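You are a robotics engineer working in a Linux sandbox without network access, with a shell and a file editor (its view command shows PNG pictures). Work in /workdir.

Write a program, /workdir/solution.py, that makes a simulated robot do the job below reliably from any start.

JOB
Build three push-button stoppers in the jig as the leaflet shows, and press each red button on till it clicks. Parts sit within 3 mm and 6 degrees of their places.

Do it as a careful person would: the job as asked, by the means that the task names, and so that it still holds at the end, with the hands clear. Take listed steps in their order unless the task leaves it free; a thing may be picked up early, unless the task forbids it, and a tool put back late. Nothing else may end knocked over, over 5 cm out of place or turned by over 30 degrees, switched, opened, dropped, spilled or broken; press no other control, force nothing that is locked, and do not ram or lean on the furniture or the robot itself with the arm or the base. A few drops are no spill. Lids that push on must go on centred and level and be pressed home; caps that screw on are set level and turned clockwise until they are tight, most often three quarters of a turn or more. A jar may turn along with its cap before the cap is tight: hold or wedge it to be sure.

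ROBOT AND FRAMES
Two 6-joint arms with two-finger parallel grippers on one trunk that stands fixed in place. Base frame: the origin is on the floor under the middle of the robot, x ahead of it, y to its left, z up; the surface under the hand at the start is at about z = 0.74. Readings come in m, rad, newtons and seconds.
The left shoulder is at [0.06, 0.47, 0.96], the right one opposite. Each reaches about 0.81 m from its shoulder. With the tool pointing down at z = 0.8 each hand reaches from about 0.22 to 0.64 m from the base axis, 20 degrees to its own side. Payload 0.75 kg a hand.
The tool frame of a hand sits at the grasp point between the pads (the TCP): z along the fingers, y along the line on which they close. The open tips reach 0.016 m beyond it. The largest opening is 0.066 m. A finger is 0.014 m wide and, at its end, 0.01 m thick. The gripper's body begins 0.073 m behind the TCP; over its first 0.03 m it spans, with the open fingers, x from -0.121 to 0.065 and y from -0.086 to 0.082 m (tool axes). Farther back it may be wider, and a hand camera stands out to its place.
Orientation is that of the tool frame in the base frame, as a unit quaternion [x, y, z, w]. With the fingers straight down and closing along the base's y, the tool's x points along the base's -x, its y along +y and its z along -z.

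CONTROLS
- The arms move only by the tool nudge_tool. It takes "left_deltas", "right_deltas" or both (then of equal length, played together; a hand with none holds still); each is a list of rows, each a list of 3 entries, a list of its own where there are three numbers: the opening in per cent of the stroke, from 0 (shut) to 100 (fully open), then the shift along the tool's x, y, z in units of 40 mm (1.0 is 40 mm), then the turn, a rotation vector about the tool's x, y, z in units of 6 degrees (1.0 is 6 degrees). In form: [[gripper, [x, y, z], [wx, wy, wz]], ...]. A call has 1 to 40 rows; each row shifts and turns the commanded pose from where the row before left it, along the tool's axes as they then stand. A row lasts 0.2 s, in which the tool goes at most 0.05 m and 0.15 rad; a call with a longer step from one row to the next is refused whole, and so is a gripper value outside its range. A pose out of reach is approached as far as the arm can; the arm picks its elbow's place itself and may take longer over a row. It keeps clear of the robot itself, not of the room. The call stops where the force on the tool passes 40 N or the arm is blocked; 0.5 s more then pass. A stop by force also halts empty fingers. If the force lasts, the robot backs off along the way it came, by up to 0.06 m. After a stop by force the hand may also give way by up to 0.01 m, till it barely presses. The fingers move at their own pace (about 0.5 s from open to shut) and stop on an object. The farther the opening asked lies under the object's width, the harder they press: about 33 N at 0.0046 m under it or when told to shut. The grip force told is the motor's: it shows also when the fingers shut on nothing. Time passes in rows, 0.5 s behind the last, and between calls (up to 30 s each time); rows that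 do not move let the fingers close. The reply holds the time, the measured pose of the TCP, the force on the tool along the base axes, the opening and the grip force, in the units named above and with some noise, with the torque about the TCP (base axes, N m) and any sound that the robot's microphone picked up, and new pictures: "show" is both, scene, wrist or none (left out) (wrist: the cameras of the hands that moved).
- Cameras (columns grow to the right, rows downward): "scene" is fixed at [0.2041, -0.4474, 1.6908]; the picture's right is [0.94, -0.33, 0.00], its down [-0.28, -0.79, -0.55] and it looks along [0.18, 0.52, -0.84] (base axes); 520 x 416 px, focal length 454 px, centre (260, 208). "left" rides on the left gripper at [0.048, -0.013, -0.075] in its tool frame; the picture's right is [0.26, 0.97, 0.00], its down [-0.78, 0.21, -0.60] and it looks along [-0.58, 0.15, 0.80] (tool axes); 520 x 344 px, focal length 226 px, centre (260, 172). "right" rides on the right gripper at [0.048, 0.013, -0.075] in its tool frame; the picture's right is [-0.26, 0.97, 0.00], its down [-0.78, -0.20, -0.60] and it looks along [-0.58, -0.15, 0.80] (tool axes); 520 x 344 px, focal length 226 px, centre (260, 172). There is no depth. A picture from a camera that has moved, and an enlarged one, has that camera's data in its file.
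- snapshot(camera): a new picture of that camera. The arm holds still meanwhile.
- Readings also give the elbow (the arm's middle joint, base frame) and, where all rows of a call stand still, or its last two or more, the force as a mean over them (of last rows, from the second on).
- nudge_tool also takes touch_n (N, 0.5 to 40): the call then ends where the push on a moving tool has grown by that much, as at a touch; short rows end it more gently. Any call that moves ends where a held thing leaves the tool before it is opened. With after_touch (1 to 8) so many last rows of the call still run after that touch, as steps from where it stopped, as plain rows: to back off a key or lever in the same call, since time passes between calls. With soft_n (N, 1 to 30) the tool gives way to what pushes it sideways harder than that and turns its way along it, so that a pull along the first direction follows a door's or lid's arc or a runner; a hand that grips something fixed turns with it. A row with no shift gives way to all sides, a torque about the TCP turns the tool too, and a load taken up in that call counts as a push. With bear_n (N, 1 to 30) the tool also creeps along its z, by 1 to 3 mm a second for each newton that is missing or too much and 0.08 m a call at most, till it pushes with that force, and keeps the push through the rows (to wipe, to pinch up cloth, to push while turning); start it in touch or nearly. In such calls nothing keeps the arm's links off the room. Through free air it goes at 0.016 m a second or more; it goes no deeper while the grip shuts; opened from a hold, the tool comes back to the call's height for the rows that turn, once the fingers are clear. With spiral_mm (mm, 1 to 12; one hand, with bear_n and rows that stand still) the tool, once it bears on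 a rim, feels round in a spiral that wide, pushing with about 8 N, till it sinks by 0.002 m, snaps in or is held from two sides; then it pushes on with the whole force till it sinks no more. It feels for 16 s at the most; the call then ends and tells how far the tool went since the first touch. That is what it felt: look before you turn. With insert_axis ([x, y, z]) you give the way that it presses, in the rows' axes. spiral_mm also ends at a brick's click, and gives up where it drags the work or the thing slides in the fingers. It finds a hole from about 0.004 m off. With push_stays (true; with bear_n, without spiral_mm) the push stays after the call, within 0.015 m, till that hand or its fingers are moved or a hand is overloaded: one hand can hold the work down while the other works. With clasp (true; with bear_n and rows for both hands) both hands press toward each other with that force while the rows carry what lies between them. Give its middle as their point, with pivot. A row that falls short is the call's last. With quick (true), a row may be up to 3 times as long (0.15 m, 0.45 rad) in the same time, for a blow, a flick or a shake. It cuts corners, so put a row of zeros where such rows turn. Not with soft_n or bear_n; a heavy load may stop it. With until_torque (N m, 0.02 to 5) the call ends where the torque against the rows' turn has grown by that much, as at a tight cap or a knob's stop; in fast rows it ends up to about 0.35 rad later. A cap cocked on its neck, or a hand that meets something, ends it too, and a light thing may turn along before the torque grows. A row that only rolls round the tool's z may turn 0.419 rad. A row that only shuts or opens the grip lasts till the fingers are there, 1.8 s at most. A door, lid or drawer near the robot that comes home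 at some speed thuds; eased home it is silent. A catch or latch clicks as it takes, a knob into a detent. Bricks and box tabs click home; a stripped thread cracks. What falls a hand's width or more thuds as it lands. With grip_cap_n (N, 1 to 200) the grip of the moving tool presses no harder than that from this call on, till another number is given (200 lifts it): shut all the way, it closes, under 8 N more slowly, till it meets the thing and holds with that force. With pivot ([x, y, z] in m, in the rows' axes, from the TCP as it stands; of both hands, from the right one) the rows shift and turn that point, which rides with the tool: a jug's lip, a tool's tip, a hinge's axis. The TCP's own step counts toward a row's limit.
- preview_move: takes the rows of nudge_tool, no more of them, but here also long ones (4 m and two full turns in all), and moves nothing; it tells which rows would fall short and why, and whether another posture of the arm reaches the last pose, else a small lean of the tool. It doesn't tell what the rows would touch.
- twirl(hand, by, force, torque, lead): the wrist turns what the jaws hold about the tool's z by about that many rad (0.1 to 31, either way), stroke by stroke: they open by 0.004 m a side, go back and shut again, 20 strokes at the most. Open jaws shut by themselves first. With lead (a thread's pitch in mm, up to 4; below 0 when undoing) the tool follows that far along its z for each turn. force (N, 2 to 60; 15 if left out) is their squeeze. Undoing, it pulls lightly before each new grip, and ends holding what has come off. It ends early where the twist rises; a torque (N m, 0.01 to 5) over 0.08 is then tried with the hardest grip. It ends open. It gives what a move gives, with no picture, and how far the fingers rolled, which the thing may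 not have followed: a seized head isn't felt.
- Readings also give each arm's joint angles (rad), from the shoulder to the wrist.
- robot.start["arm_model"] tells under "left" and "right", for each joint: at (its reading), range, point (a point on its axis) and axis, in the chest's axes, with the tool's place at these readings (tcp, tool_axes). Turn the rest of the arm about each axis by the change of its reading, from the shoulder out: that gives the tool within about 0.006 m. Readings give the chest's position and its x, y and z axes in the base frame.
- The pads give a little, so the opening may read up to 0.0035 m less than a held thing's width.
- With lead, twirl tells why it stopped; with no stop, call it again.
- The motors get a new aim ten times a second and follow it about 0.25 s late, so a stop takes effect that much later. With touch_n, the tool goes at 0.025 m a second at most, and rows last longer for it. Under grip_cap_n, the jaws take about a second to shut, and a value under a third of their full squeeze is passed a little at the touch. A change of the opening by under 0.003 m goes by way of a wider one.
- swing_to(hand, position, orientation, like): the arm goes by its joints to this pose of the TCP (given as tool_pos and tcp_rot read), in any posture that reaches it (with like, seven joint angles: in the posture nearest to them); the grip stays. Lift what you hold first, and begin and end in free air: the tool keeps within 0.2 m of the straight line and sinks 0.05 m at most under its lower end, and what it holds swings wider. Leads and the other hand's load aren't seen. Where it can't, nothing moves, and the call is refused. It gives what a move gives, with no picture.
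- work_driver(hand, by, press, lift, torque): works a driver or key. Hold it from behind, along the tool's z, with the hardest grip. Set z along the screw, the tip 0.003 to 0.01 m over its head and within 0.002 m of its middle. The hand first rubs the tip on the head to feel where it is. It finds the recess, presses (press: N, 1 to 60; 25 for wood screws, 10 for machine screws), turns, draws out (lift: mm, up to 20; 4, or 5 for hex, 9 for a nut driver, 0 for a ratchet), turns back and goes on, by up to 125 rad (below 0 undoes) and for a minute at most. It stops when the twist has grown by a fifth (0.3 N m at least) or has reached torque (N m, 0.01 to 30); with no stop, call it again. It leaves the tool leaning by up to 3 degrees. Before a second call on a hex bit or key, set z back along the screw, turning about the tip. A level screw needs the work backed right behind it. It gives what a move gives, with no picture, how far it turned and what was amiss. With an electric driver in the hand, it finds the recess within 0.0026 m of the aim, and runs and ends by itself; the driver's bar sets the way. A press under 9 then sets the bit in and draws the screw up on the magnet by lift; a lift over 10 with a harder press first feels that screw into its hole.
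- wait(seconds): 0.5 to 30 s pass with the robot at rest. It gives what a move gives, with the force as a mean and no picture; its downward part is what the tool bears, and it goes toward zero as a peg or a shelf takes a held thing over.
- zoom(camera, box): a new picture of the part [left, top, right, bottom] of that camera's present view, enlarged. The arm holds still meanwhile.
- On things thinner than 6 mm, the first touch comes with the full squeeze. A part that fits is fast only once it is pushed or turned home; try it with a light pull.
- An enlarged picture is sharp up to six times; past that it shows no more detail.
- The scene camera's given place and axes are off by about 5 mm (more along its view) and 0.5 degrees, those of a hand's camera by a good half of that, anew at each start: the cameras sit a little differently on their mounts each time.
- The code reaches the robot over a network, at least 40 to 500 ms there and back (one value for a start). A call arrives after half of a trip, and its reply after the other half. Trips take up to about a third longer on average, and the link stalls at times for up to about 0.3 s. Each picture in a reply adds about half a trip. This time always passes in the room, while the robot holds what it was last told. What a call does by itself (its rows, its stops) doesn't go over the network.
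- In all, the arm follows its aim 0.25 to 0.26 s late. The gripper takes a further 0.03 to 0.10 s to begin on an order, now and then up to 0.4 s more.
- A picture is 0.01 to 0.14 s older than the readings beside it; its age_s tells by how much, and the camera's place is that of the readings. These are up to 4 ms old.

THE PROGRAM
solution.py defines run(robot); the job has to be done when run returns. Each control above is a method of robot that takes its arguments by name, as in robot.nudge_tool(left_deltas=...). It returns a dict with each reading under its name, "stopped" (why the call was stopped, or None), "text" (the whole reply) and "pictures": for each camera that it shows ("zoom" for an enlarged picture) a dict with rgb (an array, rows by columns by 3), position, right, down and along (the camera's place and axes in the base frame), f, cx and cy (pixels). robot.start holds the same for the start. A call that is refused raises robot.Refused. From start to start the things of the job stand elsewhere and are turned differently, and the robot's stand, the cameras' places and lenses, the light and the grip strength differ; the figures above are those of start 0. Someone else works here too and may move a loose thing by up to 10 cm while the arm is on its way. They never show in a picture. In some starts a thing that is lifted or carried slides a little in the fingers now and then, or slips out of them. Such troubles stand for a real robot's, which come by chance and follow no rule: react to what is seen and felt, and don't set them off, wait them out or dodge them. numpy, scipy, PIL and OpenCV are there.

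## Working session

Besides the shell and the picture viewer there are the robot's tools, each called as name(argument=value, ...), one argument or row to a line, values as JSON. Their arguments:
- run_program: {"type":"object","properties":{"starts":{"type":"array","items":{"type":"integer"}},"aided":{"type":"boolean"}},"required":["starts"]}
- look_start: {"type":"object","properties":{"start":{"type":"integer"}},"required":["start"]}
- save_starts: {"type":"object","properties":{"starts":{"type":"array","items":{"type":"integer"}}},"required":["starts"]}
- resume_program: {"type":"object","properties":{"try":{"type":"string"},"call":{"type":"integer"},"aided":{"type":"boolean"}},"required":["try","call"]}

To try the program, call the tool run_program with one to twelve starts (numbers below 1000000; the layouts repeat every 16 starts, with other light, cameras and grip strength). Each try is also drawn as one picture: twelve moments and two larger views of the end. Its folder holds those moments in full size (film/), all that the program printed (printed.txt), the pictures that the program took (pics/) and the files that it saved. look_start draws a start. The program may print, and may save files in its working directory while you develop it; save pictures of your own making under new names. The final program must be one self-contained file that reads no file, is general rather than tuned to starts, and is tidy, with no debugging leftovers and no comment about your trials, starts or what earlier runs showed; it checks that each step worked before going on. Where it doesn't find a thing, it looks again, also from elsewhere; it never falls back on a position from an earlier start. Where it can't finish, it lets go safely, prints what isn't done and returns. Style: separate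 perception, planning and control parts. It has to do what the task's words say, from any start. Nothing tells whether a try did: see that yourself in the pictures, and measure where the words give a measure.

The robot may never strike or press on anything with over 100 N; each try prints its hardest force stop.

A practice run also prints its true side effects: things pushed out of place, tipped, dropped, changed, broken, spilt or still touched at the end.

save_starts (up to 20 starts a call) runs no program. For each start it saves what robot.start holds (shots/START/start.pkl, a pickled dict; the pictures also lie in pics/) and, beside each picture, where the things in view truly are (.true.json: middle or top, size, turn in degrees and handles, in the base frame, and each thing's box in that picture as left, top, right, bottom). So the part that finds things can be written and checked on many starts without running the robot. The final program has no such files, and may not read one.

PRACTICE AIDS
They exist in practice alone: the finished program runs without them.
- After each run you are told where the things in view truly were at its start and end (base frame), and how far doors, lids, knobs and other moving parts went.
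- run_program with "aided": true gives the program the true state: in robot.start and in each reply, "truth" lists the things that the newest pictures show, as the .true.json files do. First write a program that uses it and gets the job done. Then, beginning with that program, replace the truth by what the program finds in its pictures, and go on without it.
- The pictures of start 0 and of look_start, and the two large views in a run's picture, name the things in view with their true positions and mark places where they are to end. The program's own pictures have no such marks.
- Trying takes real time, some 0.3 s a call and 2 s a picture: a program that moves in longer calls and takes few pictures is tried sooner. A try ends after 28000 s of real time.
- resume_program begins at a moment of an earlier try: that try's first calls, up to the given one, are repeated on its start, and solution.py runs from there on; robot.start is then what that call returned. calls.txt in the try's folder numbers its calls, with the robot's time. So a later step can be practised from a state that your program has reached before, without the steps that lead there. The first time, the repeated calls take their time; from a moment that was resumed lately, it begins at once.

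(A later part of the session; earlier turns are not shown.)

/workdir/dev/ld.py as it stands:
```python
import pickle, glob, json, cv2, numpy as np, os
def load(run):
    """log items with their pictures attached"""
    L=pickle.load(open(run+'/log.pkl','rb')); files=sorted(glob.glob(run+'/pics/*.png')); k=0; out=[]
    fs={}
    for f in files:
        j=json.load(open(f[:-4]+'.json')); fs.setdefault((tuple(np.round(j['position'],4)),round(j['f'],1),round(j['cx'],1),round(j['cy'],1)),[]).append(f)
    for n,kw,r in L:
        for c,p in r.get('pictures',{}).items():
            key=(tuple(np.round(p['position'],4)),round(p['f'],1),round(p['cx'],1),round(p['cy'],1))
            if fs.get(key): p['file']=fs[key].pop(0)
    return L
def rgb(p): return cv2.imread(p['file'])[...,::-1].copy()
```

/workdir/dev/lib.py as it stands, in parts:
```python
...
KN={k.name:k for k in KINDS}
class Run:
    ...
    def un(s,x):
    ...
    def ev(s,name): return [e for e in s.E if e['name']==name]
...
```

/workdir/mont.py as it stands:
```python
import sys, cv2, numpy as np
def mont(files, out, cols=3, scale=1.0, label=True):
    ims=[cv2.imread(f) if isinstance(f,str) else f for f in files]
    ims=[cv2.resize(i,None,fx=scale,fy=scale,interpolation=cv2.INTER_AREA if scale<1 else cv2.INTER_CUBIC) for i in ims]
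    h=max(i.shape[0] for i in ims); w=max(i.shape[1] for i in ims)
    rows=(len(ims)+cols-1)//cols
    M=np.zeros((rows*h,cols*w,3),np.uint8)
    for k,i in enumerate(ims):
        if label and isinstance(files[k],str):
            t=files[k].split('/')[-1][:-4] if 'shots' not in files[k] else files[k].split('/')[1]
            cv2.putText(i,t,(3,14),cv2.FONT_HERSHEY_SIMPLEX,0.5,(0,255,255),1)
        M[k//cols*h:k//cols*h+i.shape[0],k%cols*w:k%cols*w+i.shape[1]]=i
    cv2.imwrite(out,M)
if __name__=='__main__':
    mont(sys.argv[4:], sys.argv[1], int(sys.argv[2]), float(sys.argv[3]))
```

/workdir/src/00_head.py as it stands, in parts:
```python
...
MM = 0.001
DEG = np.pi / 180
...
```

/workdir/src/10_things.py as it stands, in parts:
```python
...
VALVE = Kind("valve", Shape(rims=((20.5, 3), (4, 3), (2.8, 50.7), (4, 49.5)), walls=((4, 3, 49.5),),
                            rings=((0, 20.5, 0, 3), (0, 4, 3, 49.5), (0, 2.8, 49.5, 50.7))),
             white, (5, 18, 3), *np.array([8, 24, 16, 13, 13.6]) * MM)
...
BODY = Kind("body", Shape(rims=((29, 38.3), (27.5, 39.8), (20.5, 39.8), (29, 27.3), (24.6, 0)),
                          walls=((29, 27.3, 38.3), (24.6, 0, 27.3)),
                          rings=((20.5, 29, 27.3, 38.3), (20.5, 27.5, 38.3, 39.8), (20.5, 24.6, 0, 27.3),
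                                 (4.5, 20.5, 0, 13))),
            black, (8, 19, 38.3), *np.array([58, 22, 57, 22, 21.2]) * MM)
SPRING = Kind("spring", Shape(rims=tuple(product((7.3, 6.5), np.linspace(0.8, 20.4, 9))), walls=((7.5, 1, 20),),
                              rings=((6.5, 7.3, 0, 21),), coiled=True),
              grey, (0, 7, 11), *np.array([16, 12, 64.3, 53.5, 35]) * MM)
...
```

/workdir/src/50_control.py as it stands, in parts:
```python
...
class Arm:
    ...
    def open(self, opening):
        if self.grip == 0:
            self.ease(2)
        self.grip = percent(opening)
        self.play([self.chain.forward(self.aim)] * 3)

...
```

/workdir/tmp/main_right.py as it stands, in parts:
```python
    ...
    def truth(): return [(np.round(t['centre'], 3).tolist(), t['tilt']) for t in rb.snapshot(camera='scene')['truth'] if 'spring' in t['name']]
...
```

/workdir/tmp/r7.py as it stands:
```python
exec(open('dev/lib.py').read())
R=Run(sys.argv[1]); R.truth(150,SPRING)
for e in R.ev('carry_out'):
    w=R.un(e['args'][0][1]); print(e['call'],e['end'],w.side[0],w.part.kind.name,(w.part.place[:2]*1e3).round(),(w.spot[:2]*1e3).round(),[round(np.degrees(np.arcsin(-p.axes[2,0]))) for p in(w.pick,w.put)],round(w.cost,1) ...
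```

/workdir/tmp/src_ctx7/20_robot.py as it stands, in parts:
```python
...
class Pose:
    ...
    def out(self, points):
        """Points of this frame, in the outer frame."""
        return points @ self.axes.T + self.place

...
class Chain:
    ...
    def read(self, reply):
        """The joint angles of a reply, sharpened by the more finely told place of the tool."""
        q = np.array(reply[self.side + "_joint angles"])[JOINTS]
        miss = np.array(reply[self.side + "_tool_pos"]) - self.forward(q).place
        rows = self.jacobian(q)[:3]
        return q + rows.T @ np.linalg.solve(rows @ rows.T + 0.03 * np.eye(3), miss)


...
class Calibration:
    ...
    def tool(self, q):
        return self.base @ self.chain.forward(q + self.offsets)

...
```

View /workdir/tmp/a.png

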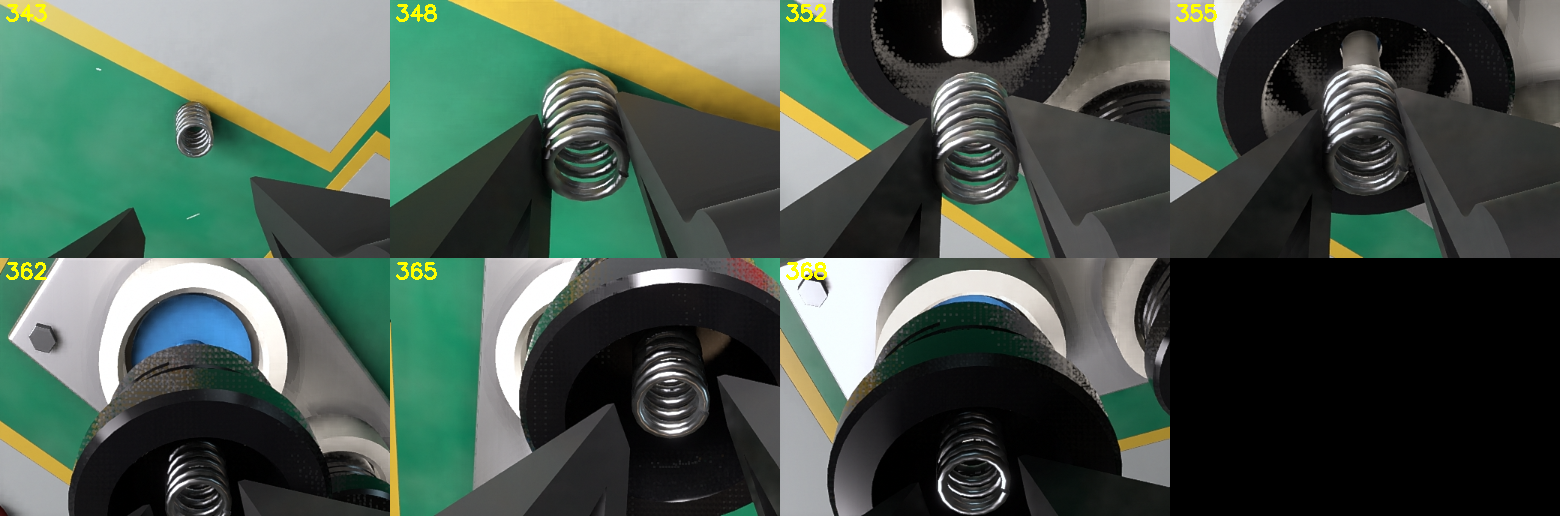

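```bash
cd /workdir && cat > tmp/r9.py <<'EOF'
exec(open('dev/lib.py').read())
D={}
for run in sorted(glob.glob('runs/030_*')+glob.glob('runs/035_*')+glob.glob('runs/037_*')):
    R=Run(run)
    for e in R.ev('put'):
        if 'err' in e: continue
        w=e['args'][0][1][1]; k=KN[w['part'][1]['kind'][1]]; side=w['side']
        if w['stack'] is None: continue
        cal=R.un([x['out'] for x in R.ev('calibrate') if x['out'][1]==side and x['call']<e['call']][-1]); r=R.L[e['end']-1][2]; p=cal.tool(cal.chain.read(r))
        low=p.out(np.array([[-5,0,16],[9,0,16]])*MM)[:,2].min()
        D.setdefault(k.name,[]).append((low*1e3,(r[side+'_grip_width']-min(.066,k.width+(8 if k is BODY else 5)*MM))*1e3))
for k,v in D.items(): v=np.array(v); print(k,len(v),'lowest corner',np.percentile(v[:,0],[0,5,50,95,100]),'opening miss',np.sort(v[:,1])[[0,1,2,3,-1]])
EOF
python3 tmp/r9.py; python3 tmp/r7.py runs/037_start73 | grep seal
```

```text
valve 66 lowest corner [33.33 35.38 38.59 40.5  43.55] opening miss [-0.8 -0.7 -0.6 -0.6  0.5]
seal 66 lowest corner [23.51 28.09 30.29 32.88 34.13] opening miss [-0.6 -0.6 -0.5 -0.5  0.4]
body 66 lowest corner [40.21 41.59 43.54 47.17 48.85] opening miss [-0.3 -0.2 -0.2 -0.2  0.4]
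spring 66 lowest corner [60.74 62.42 65.57 68.26 69.35] opening miss [-0.9 -0.8 -0.6 -0.6  0.8]
button 63 lowest corner [60.76 61.34 62.81 64.55 65.94] opening miss [-0.7 -0.7 -0.6 -0.6  0.6]
143 171 l seal [-71. 328.] [ 0. 85.] [5, 5] 0.2 Setback('a seal has turned in the fingers')
212 283 l seal [-69. 334.] [-0. 86.] [5, 5] 0.1 True
283 311 l seal [ 97. 319.] [ 0. -0.] [20, 20] 2.9 Setback('a seal has turned in the fingers')
358 399 l seal [ 96. 322.] [-0.  1.] [20, 20] 2.8 True
399 417 l seal [ 10. 324.] [-100.  105.] [0, 0] 0.1 True
420 443 r seal [-96. 104.] [  0. -85.] [5, 5] 0.1 True
```

```bash
cd /workdir && cat > tmp/r10.py <<'EOF'
exec(open('dev/lib.py').read())
R=Run(sys.argv[1]); R.truth(150,SPRING); k=KN[sys.argv[2]]
for e in R.ev('carry_out'):
    w=R.un(e['args'][0][1])
    if w.part.kind is not k or not w.stack: continue
    V=[p for c in range(e['call'],e['end']) if R.L[c][0]=='zoom' for p,t in R.truth(c,VALVE) if np.linalg.norm((p-w.stack.nest)[:2])<.01]
    print(e['call'],w.side,'stack',(w.stack.place-w.stack.nest)[:2]*1e3,'valve',V and (V[0]-w.stack.nest)[:2]*1e3)
    for f in R.ev('in_hand'):
        if e['call']+9<=f['call']<=e['end']:
            v=R.un(f['args'][0]); o=R.un(f['out']); p=v.tool@o.pose; T=min(R.truth(f['call']-1,k),key=lambda t:np.linalg.norm(t[0]-p.place),default=None)
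            print('  ',f['call']-1,'sup %.2f'%o.support,'think',((p.place-w.stack.nest)*1e3).round(1),'lean',(p.axes[:2,2]/DEG).round(),'true',T and ((T[0]-w.stack.nest)*1e3).round(),T and T[1])
EOF
python3 tmp/r10.py runs/037_start73 seal
```

```text
143 left stack [ 0.42 -0.25] valve [ 1. -1.]
   154 sup 0.89 think [ 0.1  0.6 86. ] lean [-1.  1.] true [ 3. -1. 86.] 1
   157 sup 0.92 think [ 0.6 -1.2 65. ] lean [ 4. -5.] true [ 4. -3. 62.] 8
   160 sup 0.89 think [ 0.5 -0.9 87.8] lean [ 7. -8.] true [ 5. -3. 83.] 12
   164 sup 0.92 think [-75.7 245.   85.1] lean [ 9. -7.] true [-65. 245.  79.] 13
   167 sup 0.95 think [-75.1 245.5   3.3] lean [ 6. -5.] true [-65. 246.  -1.] 9
212 left stack [-0.23  0.51] valve [ 1. -1.]
   223 sup 0.86 think [-1.2  0.3 85.5] lean [-1.  1.] true [ 2. -1. 86.] 0
   226 sup 0.91 think [ 1.1 -1.8 65.2] lean [ 0. -1.] true [ 4. -3. 64.] 3
   229 sup 0.86 think [-1.2  0.9 85.4] lean [ 2. -3.] true [ 3. -1. 84.] 5
   232 sup 0.91 think [ 0.8 -0.9 63.3] lean [ 1. -3.] true [ 4. -3. 62.] 4
   235 sup 0.86 think [ 0.6  0.8 86. ] lean [ 2. -4.] true [ 5. -1. 85.] 5
   238 sup 0.89 think [ 2.6 -1.  63.3] lean [ 1. -3.] true [ 6. -3. 62.] 4
   241 sup 0.89 think [-2.5  1.6 86.3] lean [ 2. -4.] true [ 1.  0. 85.] 5
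   244 sup 0.94 think [-1.7  0.  62.7] lean [ 1. -3.] true [ 2. -2. 61.] 5
   247 sup 0.91 think [-1.4  2.2 85.1] lean [ 1. -4.] true [ 2.  0. 83.] 5
   250 sup 0.94 think [ 0.7 -0.1 63.3] lean [ 1. -3.] true [ 4. -2. 62.] 4
   253 sup 0.86 think [-0.6 -0.3 85.4] lean [ 1. -4.] true [ 3. -2. 84.] 5
   256 sup 0.91 think [ 1.7 -3.7 63.3] lean [ 1. -3.] true [ 5. -5. 62.] 4
   259 sup 0.86 think [ 2.4  3.1 85.3] lean [ 1. -4.] true [ 6.  1. 84.] 5
   262 sup 0.94 think [ 5.5 -0.1 63.7] lean [ 1. -3.] true [ 9. -2. 63.] 4
   265 sup 0.89 think [-2.6 -0.5 85.2] lean [ 1. -4.] true [ 1. -2. 84.] 5
   268 sup 0.94 think [-1.4 -2.7 63.3] lean [ 1. -3.] true [ 2. -4. 62.] 4
   271 sup 0.91 think [-4.1  1.8 84.3] lean [ 2. -4.] true [ 0.  0. 83.] 6
   274 sup 0.94 think [-2.4  1.6 54.5] lean [ 2. -4.] true [ 1.  0. 53.] 5
283 left stack [ 0.06 -0.12] valve [-1.  0.]
   294 sup 0.75 think [-0.3  0.3 85.2] lean [-1.  1.] true [ 1. -1. 85.] 2
   297 sup 0.68 think [ 1.2 -1.8 63.9] lean [ 2. -6.] true [ 3. -4. 61.] 7
   300 sup 0.60 think [ 1.4 -0.2 88.8] lean [ 2. -8.] true [ 3. -3. 86.] 9
   304 sup 0.55 think [ 90.5 321.2  85.3] lean [ 7. -4.] true [101. 315.  80.] 10
   307 sup 0.83 think [ 90.3 323.1   3.1] lean [ 3. -3.] true [100. 317.   0.] 5
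358 left stack [-0.29  0.82] valve [-1.  1.]
   369 sup 0.97 think [-0.3  1.4 85.7] lean [-2.  2.] true [ 1.  0. 85.] 2
   372 sup 0.97 think [ 1.6 -1.1 63.8] lean [-2.  2.] true [ 3. -2. 64.] 2
   375 sup 0.97 think [ 1.5 -0.4 90. ] lean [-0. -3.] true [ 3. -2. 89.] 4
   378 sup 0.97 think [ 1.2 -0.9 63.1] lean [-0. -4.] true [ 2. -3. 62.] 4
   381 sup 0.95 think [-0.5  2.  79.5] lean [ 0. -5.] true [ 1.  0. 78.] 5
   384 sup 0.95 think [ 3.2 -1.4 63.7] lean [ 0. -6.] true [ 4. -4. 61.] 6
   387 sup 0.97 think [-1.2  1.2 89.4] lean [ 0. -7.] true [ 1. -2. 89.] 7
   390 sup 0.95 think [-1.4  0.9 56. ] lean [ 0. -7.] true [ 0. -1. 53.] 7
420 right stack [ 0.24 -0.02] valve [0. 0.]
   431 sup 0.94 think [ 0.4 -0.3 84.4] lean [0. 0.] true [ 0.  0. 84.] 0
   434 sup 0.89 think [-0.2  0.  55. ] lean [ 0. -0.] true [ 0.  0. 54.] 0
```

```bash
cd /workdir && wc -l src/*.py && cat build.sh
```

```text
   25 src/00_head.py
  129 src/10_things.py
  186 src/20_robot.py
  459 src/30_perception.py
  219 src/40_planning.py
  155 src/50_control.py
  195 src/55_handling.py
  176 src/60_job.py
 1544 total
#!/bin/bash
# ./build.sh final | ./build.sh [extra files]  (development build with logging)
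cd /workdir
if [ "$1" = final ]; then cat src/[0-9]*.py > solution.py; else
{ cat src/[0-9]*.py "$@"; echo; echo "_SPIED_F='locate in_hand in_stack find_jig calibrate find_parts'.split(); _SPIED_M=[('Arm',n) for n in 'plunge lower move come_clear'.split()]+[('Assembly',n) for n in 'advance survey look_closely study_nests'.split()]+[('Handling',n) for n in 'carry_out pick grasp enter put put_back reseat settle inspect press'.split()]"; cat dev/shim.py; } > solution.py; fi
python3 -m py_compile solution.py && wc -l solution.py
```

```bash
cd /workdir && cat src/00_head.py src/10_things.py src/20_robot.py
```

```text
"""Builds three push-button stoppers in the jig, in the leaflet's order.

The file has five parts: the things, the robot's geometry, perception, planning and control.
Lengths are in metres and angles in radians. Places are given in the jig frame: its origin
lies on the table under the middle nest, y runs along the nests and z points up.
"""
from dataclasses import dataclass, field, replace
from itertools import combinations, cycle, permutations, product

import cv2
import numpy as np
from scipy.ndimage import maximum_filter
from scipy.optimize import least_squares
from scipy.spatial.transform import Rotation

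MM = 0.001
DEG = np.pi / 180
UP = np.array([0.0, 0.0, 1.0])
SIDES = ("left", "right")


class Setback(Exception):
    """A step did not come out as planned; the caller may look again and retry."""


# ======================================================================================
# The things
# ======================================================================================

@dataclass(frozen=True)
class Shape:
    """A solid of revolution about z, in millimetres.

    rims: the sharp circles as (radius, height), the plainest first.
    walls: the upright walls whose flanks show, as (radius, bottom, top).
    rings: the matter that blocks the view, as (inner radius, outer radius, bottom, top).
    coiled: it is wound of wire, so that its rims only tell which way its edges run.
    """
    rims: tuple
    walls: tuple
    rings: tuple
    coiled: bool = False

    @property
    def radius(self):
        return max(ring[1] for ring in self.rings) * MM

    @property
    def height(self):
        return max(ring[3] for ring in self.rings) * MM


NEST = Shape(rims=((34, 30.5), (27.4, 30.5), (25.5, 28.5), (34, 8)), walls=((34, 8, 30.5),),
             rings=((27.4, 34, 28.5, 30.5), (25.5, 34, 0, 28.5)))
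NESTS = np.array([[0, -85, 0], [0, 0, 0], [0, 85, 0]]) * MM
PLATE = np.array([45, 140]) * MM            # half the jig plate's size
BENCH = np.array([[-143, -425], [320, 530]]) * MM       # the corners of this job's part of the table


def ramp(values, start, end):
    return np.clip((values - start) / (end - start), 0, 1)


def red(r, g, b):
    return ramp((r - g - abs(g - b)) / (r + 1), 0.05, 0.25)


def blue(r, g, b):
    return ramp((b - r) / (b + 1), 0.15, 0.35) * ramp((b - g) / (b + 1), -0.1, 0.05)


def black(r, g, b):
    return ramp(np.maximum(r, g), 85, 45)


def grey(r, g, b):
    return ramp(np.ptp([r, g, b], axis=0) / (np.max([r, g, b], axis=0) + 30), 0.4, 0.25)


def white(r, g, b):
    return grey(r, g, b) * ramp(g, 70, 110)


@dataclass(frozen=True, eq=False)
class Kind:
    """One of a stopper's five parts."""
    name: str
    shape: Shape
    colour: callable                        # how well a pixel suits the part, from 0 to 1
    face: tuple                             # the ring that shows this colour: two radii and a height, in mm
    width: float                            # across, where it is gripped
    grip: float                             # the height of the fingers' lowest corner over its foot
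    entry: float                            # the height of its foot where it meets the nest or the stem,
    release: float                          # to which it is lowered,
    seat: float                             # and where it belongs


VALVE = Kind("valve", Shape(rims=((20.5, 3), (4, 3), (2.8, 50.7), (4, 49.5)), walls=((4, 3, 49.5),),
                            rings=((0, 20.5, 0, 3), (0, 4, 3, 49.5), (0, 2.8, 49.5, 50.7))),
             white, (5, 18, 3), *np.array([8, 24, 16, 13, 13.6]) * MM)
SEAL = Kind("seal", Shape(rims=((22.5, 3), (22.5, 0), (8.5, 3), (8.5, 11.2), (4.5, 11.2)), walls=((8.5, 3, 11.2),),
                          rings=((4.5, 22.5, 0, 3), (4.5, 8.5, 3, 11.2))),
            blue, (10, 20, 3), *np.array([17, 4.3, 64.3, 26, 18.4]) * MM)
BODY = Kind("body", Shape(rims=((29, 38.3), (27.5, 39.8), (20.5, 39.8), (29, 27.3), (24.6, 0)),
                          walls=((29, 27.3, 38.3), (24.6, 0, 27.3)),
                          rings=((20.5, 29, 27.3, 38.3), (20.5, 27.5, 38.3, 39.8), (20.5, 24.6, 0, 27.3),
                                 (4.5, 20.5, 0, 13))),
            black, (8, 19, 38.3), *np.array([58, 22, 57, 22, 21.2]) * MM)
SPRING = Kind("spring", Shape(rims=tuple(product((7.3, 6.5), np.linspace(0.8, 20.4, 9))), walls=((7.5, 1, 20),),
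                              rings=((6.5, 7.3, 0, 21),), coiled=True),
              grey, (0, 7, 11), *np.array([16, 12, 64.3, 53.5, 35]) * MM)
BUTTON = Kind("button", Shape(rims=((16.5, 10.5), (15, 12), (16.5, 0)), walls=((16.5, 0, 10.5),),
                              rings=((0, 16.5, 0, 10.5), (0, 15, 10.5, 12))),
              red, (0, 15, 10.5), *np.array([33, 4.8, 62, 53, 58]) * MM)
KINDS = (VALVE, SEAL, BODY, SPRING, BUTTON)             # in the leaflet's order


@dataclass(eq=False)
class Part:
    """A loose part: the place on the table under its middle and, if it has fallen over, its axis' heading."""
    kind: Kind
    place: np.ndarray
    fallen: float = None

    @property
    def upright(self):
        return self.fallen is None

    @property
    def radius(self):
        """Of the circle that it takes up on the table."""
        return np.hypot(self.kind.shape.radius, 0 if self.upright else self.kind.shape.height / 2)

    @property
    def pose(self):
        """The frame of its shape."""
        if self.upright:
            return Pose(self.place)
        shape, axes = self.kind.shape, turn(self.fallen * UP) @ turn([0, 90 * DEG, 0])
        return Pose(self.place + shape.radius * UP - shape.height / 2 * axes[:, 2], axes)


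@dataclass(eq=False)
class Stack:
    """A nest, the line that its parts go on, and the parts that are in it."""
    nest: np.ndarray
    place: np.ndarray
    kinds: list = field(default_factory=list)

    @property
    def height(self):
        return max([NEST.height] + [kind.seat + kind.shape.height for kind in self.kinds])


# ======================================================================================
# The robot's geometry
# ======================================================================================

JOINTS = [0, 1, 3, 4, 5, 6]                 # the readings that belong to the six driven joints
WAIST, SHOULDER, ELBOW, FOREARM, PITCH, ROLL = range(6)
FINGERTIP = np.array([0, 0, 16]) * MM       # between the fingers' ends, in the tool frame
FULL_OPENING = 66 * MM
TABLE_GUESS = 0.74
BASE_CORNER = np.array([0.185, 0.835])      # the upper front edge of the slab that carries the arms: x, z


def turn(vector):
    return Rotation.from_rotvec(vector).as_matrix()


def turn_between(start, end):
    """The rotation vector, in the outer frame, that takes one set of axes to another."""
    return Rotation.from_matrix(end @ start.T).as_rotvec()


def unit(vectors):
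    return vectors / (np.linalg.norm(vectors, axis=-1, keepdims=True) + 1e-12)


@dataclass(frozen=True)
class Pose:
    place: np.ndarray
    axes: np.ndarray = field(default_factory=lambda: np.eye(3))

    def __matmul__(self, inner):
        return Pose(self.out(inner.place), self.axes @ inner.axes)

    def out(self, points):
        """Points of this frame, in the outer frame."""
        return points @ self.axes.T + self.place

    def into(self, points):
        """Points of the outer frame, in this frame."""
        return (points - self.place) @ self.axes

    def inverse(self):
        return Pose(-self.place @ self.axes, self.axes.T)

    def moved(self, shift, twist=(0, 0, 0)):
        return Pose(self.place + shift, turn(twist) @ self.axes)


# A finger's cross-sections in millimetres, tip first: z, its two ends along x, its two faces along y.
FINGER = ((15.5, -0.7, 9.1, 0, 1.4), (-4.5, -4.7, 13.1, 0, 10), (-62, -17, 24, 5, 38))


def finger_corners(opening):
    """For each finger the corners of its cross-sections, in the tool frame."""
    return np.array([[(x, side * (opening / MM / 2 + y), z) for z, far, near, inner, outer in FINGER
                      for x, y in ((near, outer), (near, inner), (far, inner), (far, outer))]
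                     for side in (-1, 1)]) * MM


class Chain:
    """One arm's links as the robot itself reckons them, in the base frame."""

    def __init__(self, start, side):
        model = start["arm_model"][side]
        chest = np.array(start["chest position"])
        self.side = side
        self.rest = np.array(model["at"])[JOINTS]
        self.points = np.array(model["point"])[JOINTS] + chest
        self.lines = unit(np.array(model["axis"])[JOINTS])
        self.tool = Pose(np.array(model["tcp"]) + chest,
                         Rotation.from_matrix(np.array(model["tool_axes"]).T).as_matrix())

    def unfold(self, q):
        """The tool's pose, and a point on and the direction of each joint's axis."""
        link, points, lines = Pose(np.zeros(3)), [], []
        for point, spin in zip(self.points, turn(self.lines * (q - self.rest)[:, None])):
            points.append(link.out(point))
            lines.append(link.axes @ self.lines[len(lines)])
            link = link @ Pose(point - spin @ point, spin)
        return link @ self.tool, np.array(points), np.array(lines)

    def forward(self, q):
        return self.unfold(q)[0]

    def jacobian(self, q):
        """How the tool shifts (three rows) and turns (three rows) with each joint."""
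        tool, points, lines = self.unfold(q)
        return np.vstack([np.cross(lines, tool.place - points).T, lines.T])

    def wrist(self, pose):
        """The way from the shoulder to the wrist for a pose of the tool."""
        return pose.out(self.tool.into(self.points[PITCH])) - self.points[SHOULDER]

    def inverse(self, pose):
        """The joint angles, elbow up and wrist bent down, for a pose or the nearest one in reach."""
        upper = self.points[ELBOW] - self.points[SHOULDER]
        fore = self.points[PITCH] - self.points[ELBOW]
        a, b, wrist = np.linalg.norm(upper), np.linalg.norm(fore), self.wrist(pose)
        span = np.clip(np.linalg.norm(wrist), 0.15, a + b - 2 * MM)
        pose = pose.moved(span * unit(wrist) - wrist)

        def dip(vector):
            return np.arctan2(-vector[2], np.cross(self.lines[SHOULDER], UP) @ vector)

        heading = np.cross(self.lines[SHOULDER], UP)
        q = self.rest.copy()
        q[WAIST] += (np.arctan2(wrist[1], wrist[0]) - np.arctan2(heading[1], heading[0])) * self.lines[WAIST][2]
        q[SHOULDER] += (np.arcsin(-unit(wrist)[2]) - dip(upper)
                        - np.arccos((a * a + span * span - b * b) / (2 * a * span)))
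        q[ELBOW] += np.arccos((span * span - a * a - b * b) / (2 * a * b)) - (dip(fore) - dip(upper))
        q[FOREARM:] = 0
        _, points, lines = self.unfold(q)
        forearm, finger = unit(points[PITCH] - points[ELBOW]), pose.axes[:, 2]
        across = np.cross(forearm, finger)
        q[FOREARM] = np.arctan2(np.cross(lines[PITCH], across) @ lines[FOREARM], lines[PITCH] @ across)
        q[PITCH] = np.arccos(np.clip(forearm @ finger, -1, 1))
        tool, _, lines = self.unfold(q)
        q[ROLL] = turn_between(tool.axes, pose.axes) @ lines[ROLL]
        for _ in range(3):
            tool = self.forward(q)
            miss = np.r_[pose.place - tool.place, turn_between(tool.axes, pose.axes)]
            q += np.linalg.lstsq(self.jacobian(q), miss, rcond=1e-3)[0]
        return q

    def read(self, reply):
        """The joint angles of a reply, sharpened by the more finely told place of the tool."""
        q = np.array(reply[self.side + "_joint angles"])[JOINTS]
        miss = np.array(reply[self.side + "_tool_pos"]) - self.forward(q).place
        rows = self.jacobian(q)[:3]
        return q + rows.T @ np.linalg.solve(rows @ rows.T + 0.03 * np.eye(3), miss)


@dataclass(frozen=True)
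class Calibration:
    """Where a hand and its camera truly are, in the jig frame, for given joint readings."""
    chain: Chain
    mount: Pose                             # the camera in the tool frame, as told
    values: np.ndarray                      # laid out like DOUBT

    #                 base shift       base turn         joint offsets
    DOUBT = np.array([0.3, 0.3, 0.02, 0.004, 0.004, 0.5, 0.008, 0.008, 0.05, 0.05, 0.05,
                      # camera shift        camera turn          focal length
                      0.002, 0.002, 0.005, 0.005, 0.005, 0.005, 0.01])

    @classmethod
    def as_told(cls, start, side):
        chain, picture = Chain(start, side), start["pictures"][side]
        axes = Rotation.from_matrix(np.array([picture[k] for k in ("right", "down", "along")]).T).as_matrix()
        mount = chain.forward(chain.read(start)).inverse() @ Pose(np.array(picture["position"]), axes)
        return cls(chain, mount, np.zeros(len(cls.DOUBT)))

    @property
    def base(self):
        return Pose(self.values[:3] - TABLE_GUESS * UP, turn(self.values[3:6]))

    @property
    def offsets(self):
        return np.r_[0, self.values[6:11]]

    @property
    def eye(self):
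        """The camera in the tool frame."""
        return self.mount @ Pose(self.values[11:14], turn(self.values[14:17]))

    @property
    def lens(self):
        return 1 + self.values[17]

    @property
    def shoulder(self):
        return self.base.out(self.chain.points[SHOULDER])

    def about(self, jig):
        """This calibration with its frame moved to where the jig was found."""
        base = jig.inverse() @ self.base
        return replace(self, values=np.r_[base.place + TABLE_GUESS * UP, turn_between(np.eye(3), base.axes),
                                          self.values[6:]])

    def tool(self, q):
        return self.base @ self.chain.forward(q + self.offsets)

    def joints(self, pose):
        """The readings at which the tool truly has this pose."""
        return self.chain.inverse(self.base.inverse() @ pose) - self.offsets
```

```bash
cd /workdir && cat src/55_handling.py
```

```text
STROKE = 26 * MM                            # shorter strokes are thrown off by the joints' friction
BUTTON_LEAD = 0.9 * MM                      # toward the shoulder, since the arm gives way outward as it presses

# Where to try next when a part lands on the edge of its hole or on the stem's tip.
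PECKS = [np.zeros(3)] * 2 + [turn(angle * DEG * UP) @ [radius * MM, 0, 0]
                             for radius, angles in ((1.8, (0, 180, 90, 270)), (3.3, (30, 210, 150, 330, 90, 270)))
                             for angle in angles]


class Handling:
    """Carries out one transfer, and checks each of its steps."""

    def __init__(self, arm, way):
        self.arm, self.way, self.kind = arm, way, way.part.kind
        self.held = None                    # the part's pose in the tool frame
        self.resting = None                 # and, once it is let go, in the jig frame

    def carry_out(self):
        """Tells whether the part was found to be home. If it has not arrived at all, that is a setback."""
        self.arm.clicked = False
        taken = self.pick()
        origin = taken.out(self.held.place)
        try:
            self.arm.move(taken.moved(CARRY_HEIGHT * UP), rows=7)
            self.put()
        except Setback:
            if self.arm.holds(self.kind):
                self.put_back(origin)
                raise
            if not self.way.stack:
                raise
        self.arm.withdraw(CARRY_HEIGHT)
        return not self.way.stack or self.settle()

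    # ---- taking up ---------------------------------------------------------------

    def find(self):
        """Finds the part anew from close by, and leaves the hand ready to come down on it."""
        arm, part, ready = self.arm, self.way.part, backed_off(self.way.pick, CARRY_HEIGHT)
        arm.grip = percent(approach_opening(self.kind))
        for pose in viewpoints(arm.calibration, ready, part.place, 100 * MM):
            arm.go(pose)
            found = locate(arm.view(part.place + self.kind.shape.height / 2 * UP, 55 * MM), part)
            if found:
                break
        if (not found or np.linalg.norm(found.place - part.place) > 12 * MM
                or np.linalg.norm(turn_between(part.pose.axes, found.pose.axes)) > 21 * DEG):
            raise Setback(f"a {self.kind.name} is not where it was")
        if pose is not ready:
            arm.go(ready)
        return found

    def pick(self):
        """Grips the part where it is found. Gives the pose of the hand."""
        found = self.find()
        pose = found.pose @ self.way.part.pose.inverse() @ self.way.pick
        self.grasp(pose, found.pose)
        return pose

    def grasp(self, pose, part_pose):
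        """Comes down to a pose around the part and grips it."""
        arm, kind = self.arm, self.kind
        arm.grip = percent(approach_opening(kind))
        arm.move(pose.moved(max(kind.shape.height + 6 * MM - kind.grip, STROKE) * UP))
        arm.plunge(pose)
        if arm.above(pose) > 4 * MM:
            raise Setback(f"the fingers landed on something beside a {kind.name}")
        arm.shut()
        middle, axis = arm.pose.into(part_pose.out(kind.shape.height / 2 * UP)), part_pose.axes[:, 2] @ arm.pose.axes
        axis = unit(axis * [1, 0, 1]) * np.sign(self.way.put.axes[2] @ axis)       # a spring may go either end up
        self.held = Pose(middle * [1, 0, 1] - kind.shape.height / 2 * axis, turn([0, np.arctan2(*axis[::2]), 0]))
        self.check_hold((MM, 0.7 * MM))

    def check_hold(self, doubt=(0.5 * MM, 2 * MM)):
        """Makes sure that the part is in the fingers, and sees where: it may have slid."""
        arm, shape = self.arm, self.kind.shape
        if not arm.holds(self.kind):
            raise Setback(f"there is no {self.kind.name} in the fingers")
        view = arm.view((arm.pose @ self.held).out(shape.height / 2 * UP),
                        max(shape.radius, shape.height / 2) + 14 * MM)
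        fit = in_hand(view, self.kind, self.held, doubt)
        if fit.support > 0.45:
            self.held = fit.pose

    def lean(self):
        """Which way, and by what sine, the part leans when it is held over its place."""
        return (self.way.put @ self.held).axes[:, 2] * [1, 1, 0]

    def check_upright(self):
        if self.way.stack and np.linalg.norm(self.lean()) > np.sin(8 * DEG):
            raise Setback(f"a {self.kind.name} has turned in the fingers")

    # ---- setting down ------------------------------------------------------------

    def over(self, place, height):
        """The pose of the hand that has the part's foot over a place at this height."""
        axes = self.way.put.axes
        return Pose(np.r_[place[:2], height] - axes @ self.held.place, axes)

    def lowest(self):
        """The height for letting go: as planned, unless the fingers would then be much lower than planned."""
        return max(self.way.spot[2], self.way.put.out(self.held.place)[2] - 3 * MM)

    def entered(self):
        """Whether the part is past the point where it could have missed its place."""
        mark = max(self.kind.entry - 4.5 * MM, self.kind.seat + 4.5 * MM) if self.way.stack else 12 * MM
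        return self.arm.clicked or self.arm.pose.out(self.held.place)[2] < mark

    def enter(self):
        """Brings the part down until it goes in, trying around its place. Tells where it went in."""
        arm, stack = self.arm, self.way.stack
        depth = self.kind.entry - 9 * MM if stack else 0
        lead = BUTTON_LEAD * unit(arm.calibration.shoulder - self.way.spot) * (self.kind is BUTTON)
        for peck in PECKS:
            place = (stack.place if stack else self.way.spot) + lead + peck
            arm.go(self.over(place, CARRY_HEIGHT + 4 * MM))
            self.check_hold()
            self.check_upright()
            lean = self.lean()
            arm.plunge(self.over(place, max(depth, self.lowest())))
            self.check_hold()
            tipped = self.lean() - lean
            if stack and self.kind in (SEAL, BUTTON) and np.linalg.norm(tipped) > np.sin(5 * DEG):
                stack.place = stack.place - MM * unit(tipped)       # the stem tips a part away from itself
            if self.entered():
                self.check_upright()
                return place
        raise Setback(f"a {self.kind.name} does not go into its place")

    def put(self):
        place = self.way.spot if self.entered() else self.enter()
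        if not self.arm.clicked:
            self.arm.lower(self.over(place, self.lowest()))
        self.arm.open(self.kind.width + (8 if self.kind is BODY else 5) * MM)

    def put_back(self, origin):
        """Sets the part down where it came from."""
        self.arm.move(self.over(self.arm.pose.out(self.held.place), CARRY_HEIGHT + 4 * MM))
        self.way = replace(self.way, put=self.way.pick, spot=origin, stack=None)
        self.put()

    # ---- seeing it home ----------------------------------------------------------

    def settle(self):
        """Presses a button on, or takes hold of a part anew, until it is home. Tells whether it is."""
        for remedy in [self.press, self.reseat] * 2 + [self.press] if self.kind is BUTTON else [self.reseat] * 2:
            if self.is_home():
                return True
            try:
                remedy()
            except Setback as setback:
                print(f"Could not set a {self.kind.name} right, as {setback}.")
            self.arm.come_clear()
        return self.is_home()

    def is_home(self):
        """A button is home once it has clicked; the other parts must be seen on their seats."""
        kind, stack = self.kind, self.way.stack
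        if kind is BUTTON and self.arm.clicked:
            return True
        self.resting = self.inspect()
        if kind is VALVE:                   # the later parts have to meet its stem
            stack.place = (stack.nest + self.resting.out(VALVE.shape.height * UP) * [1, 1, 0]) / 2
        return kind is not BUTTON and seated(kind, self.resting, stack)

    def reseat(self):
        foot = self.resting.place
        self.grasp(self.way.put.moved(foot - self.way.spot), Pose(foot))
        self.put()

    def inspect(self):
        """The pose of the part in its stack, seen from other sides if need be."""
        arm, stack = self.arm, self.way.stack
        arm.grip = percent(FULL_OPENING)
        above = within_reach(arm.calibration, backed_off(self.way.put, 115 * MM))
        for pose in viewpoints(arm.calibration, above, stack.nest + 30 * MM * UP, 125 * MM):
            arm.go(pose)
            found = in_stack(arm.view(stack.nest + 40 * MM * UP, 45 * MM), self.kind, stack)
            if found:
                return found
        raise Setback(f"no {self.kind.name} has arrived in the nest")

    def press(self):
        """Presses the button with the shut fingers' lowest corner, harder each time, until it clicks."""
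        arm, axes = self.arm, self.way.put.axes
        corner = FINGERTIP + [PAD_MIDDLE + PAD_HALF * np.clip(-axes[2, 0] / 0.1, -1, 1), 0, 0]
        top = Pose(self.way.stack.place + (BUTTON.seat + BUTTON.shape.height) * UP - axes @ corner, axes)
        arm.shut()
        arm.move(top.moved(STROKE * UP))
        for depth in np.array([5, 11, 19, 28]) * MM:
            if not arm.clicked:
                arm.move(top.moved(-depth * UP), rows=4)
        arm.move(top.moved(STROKE * UP))
```

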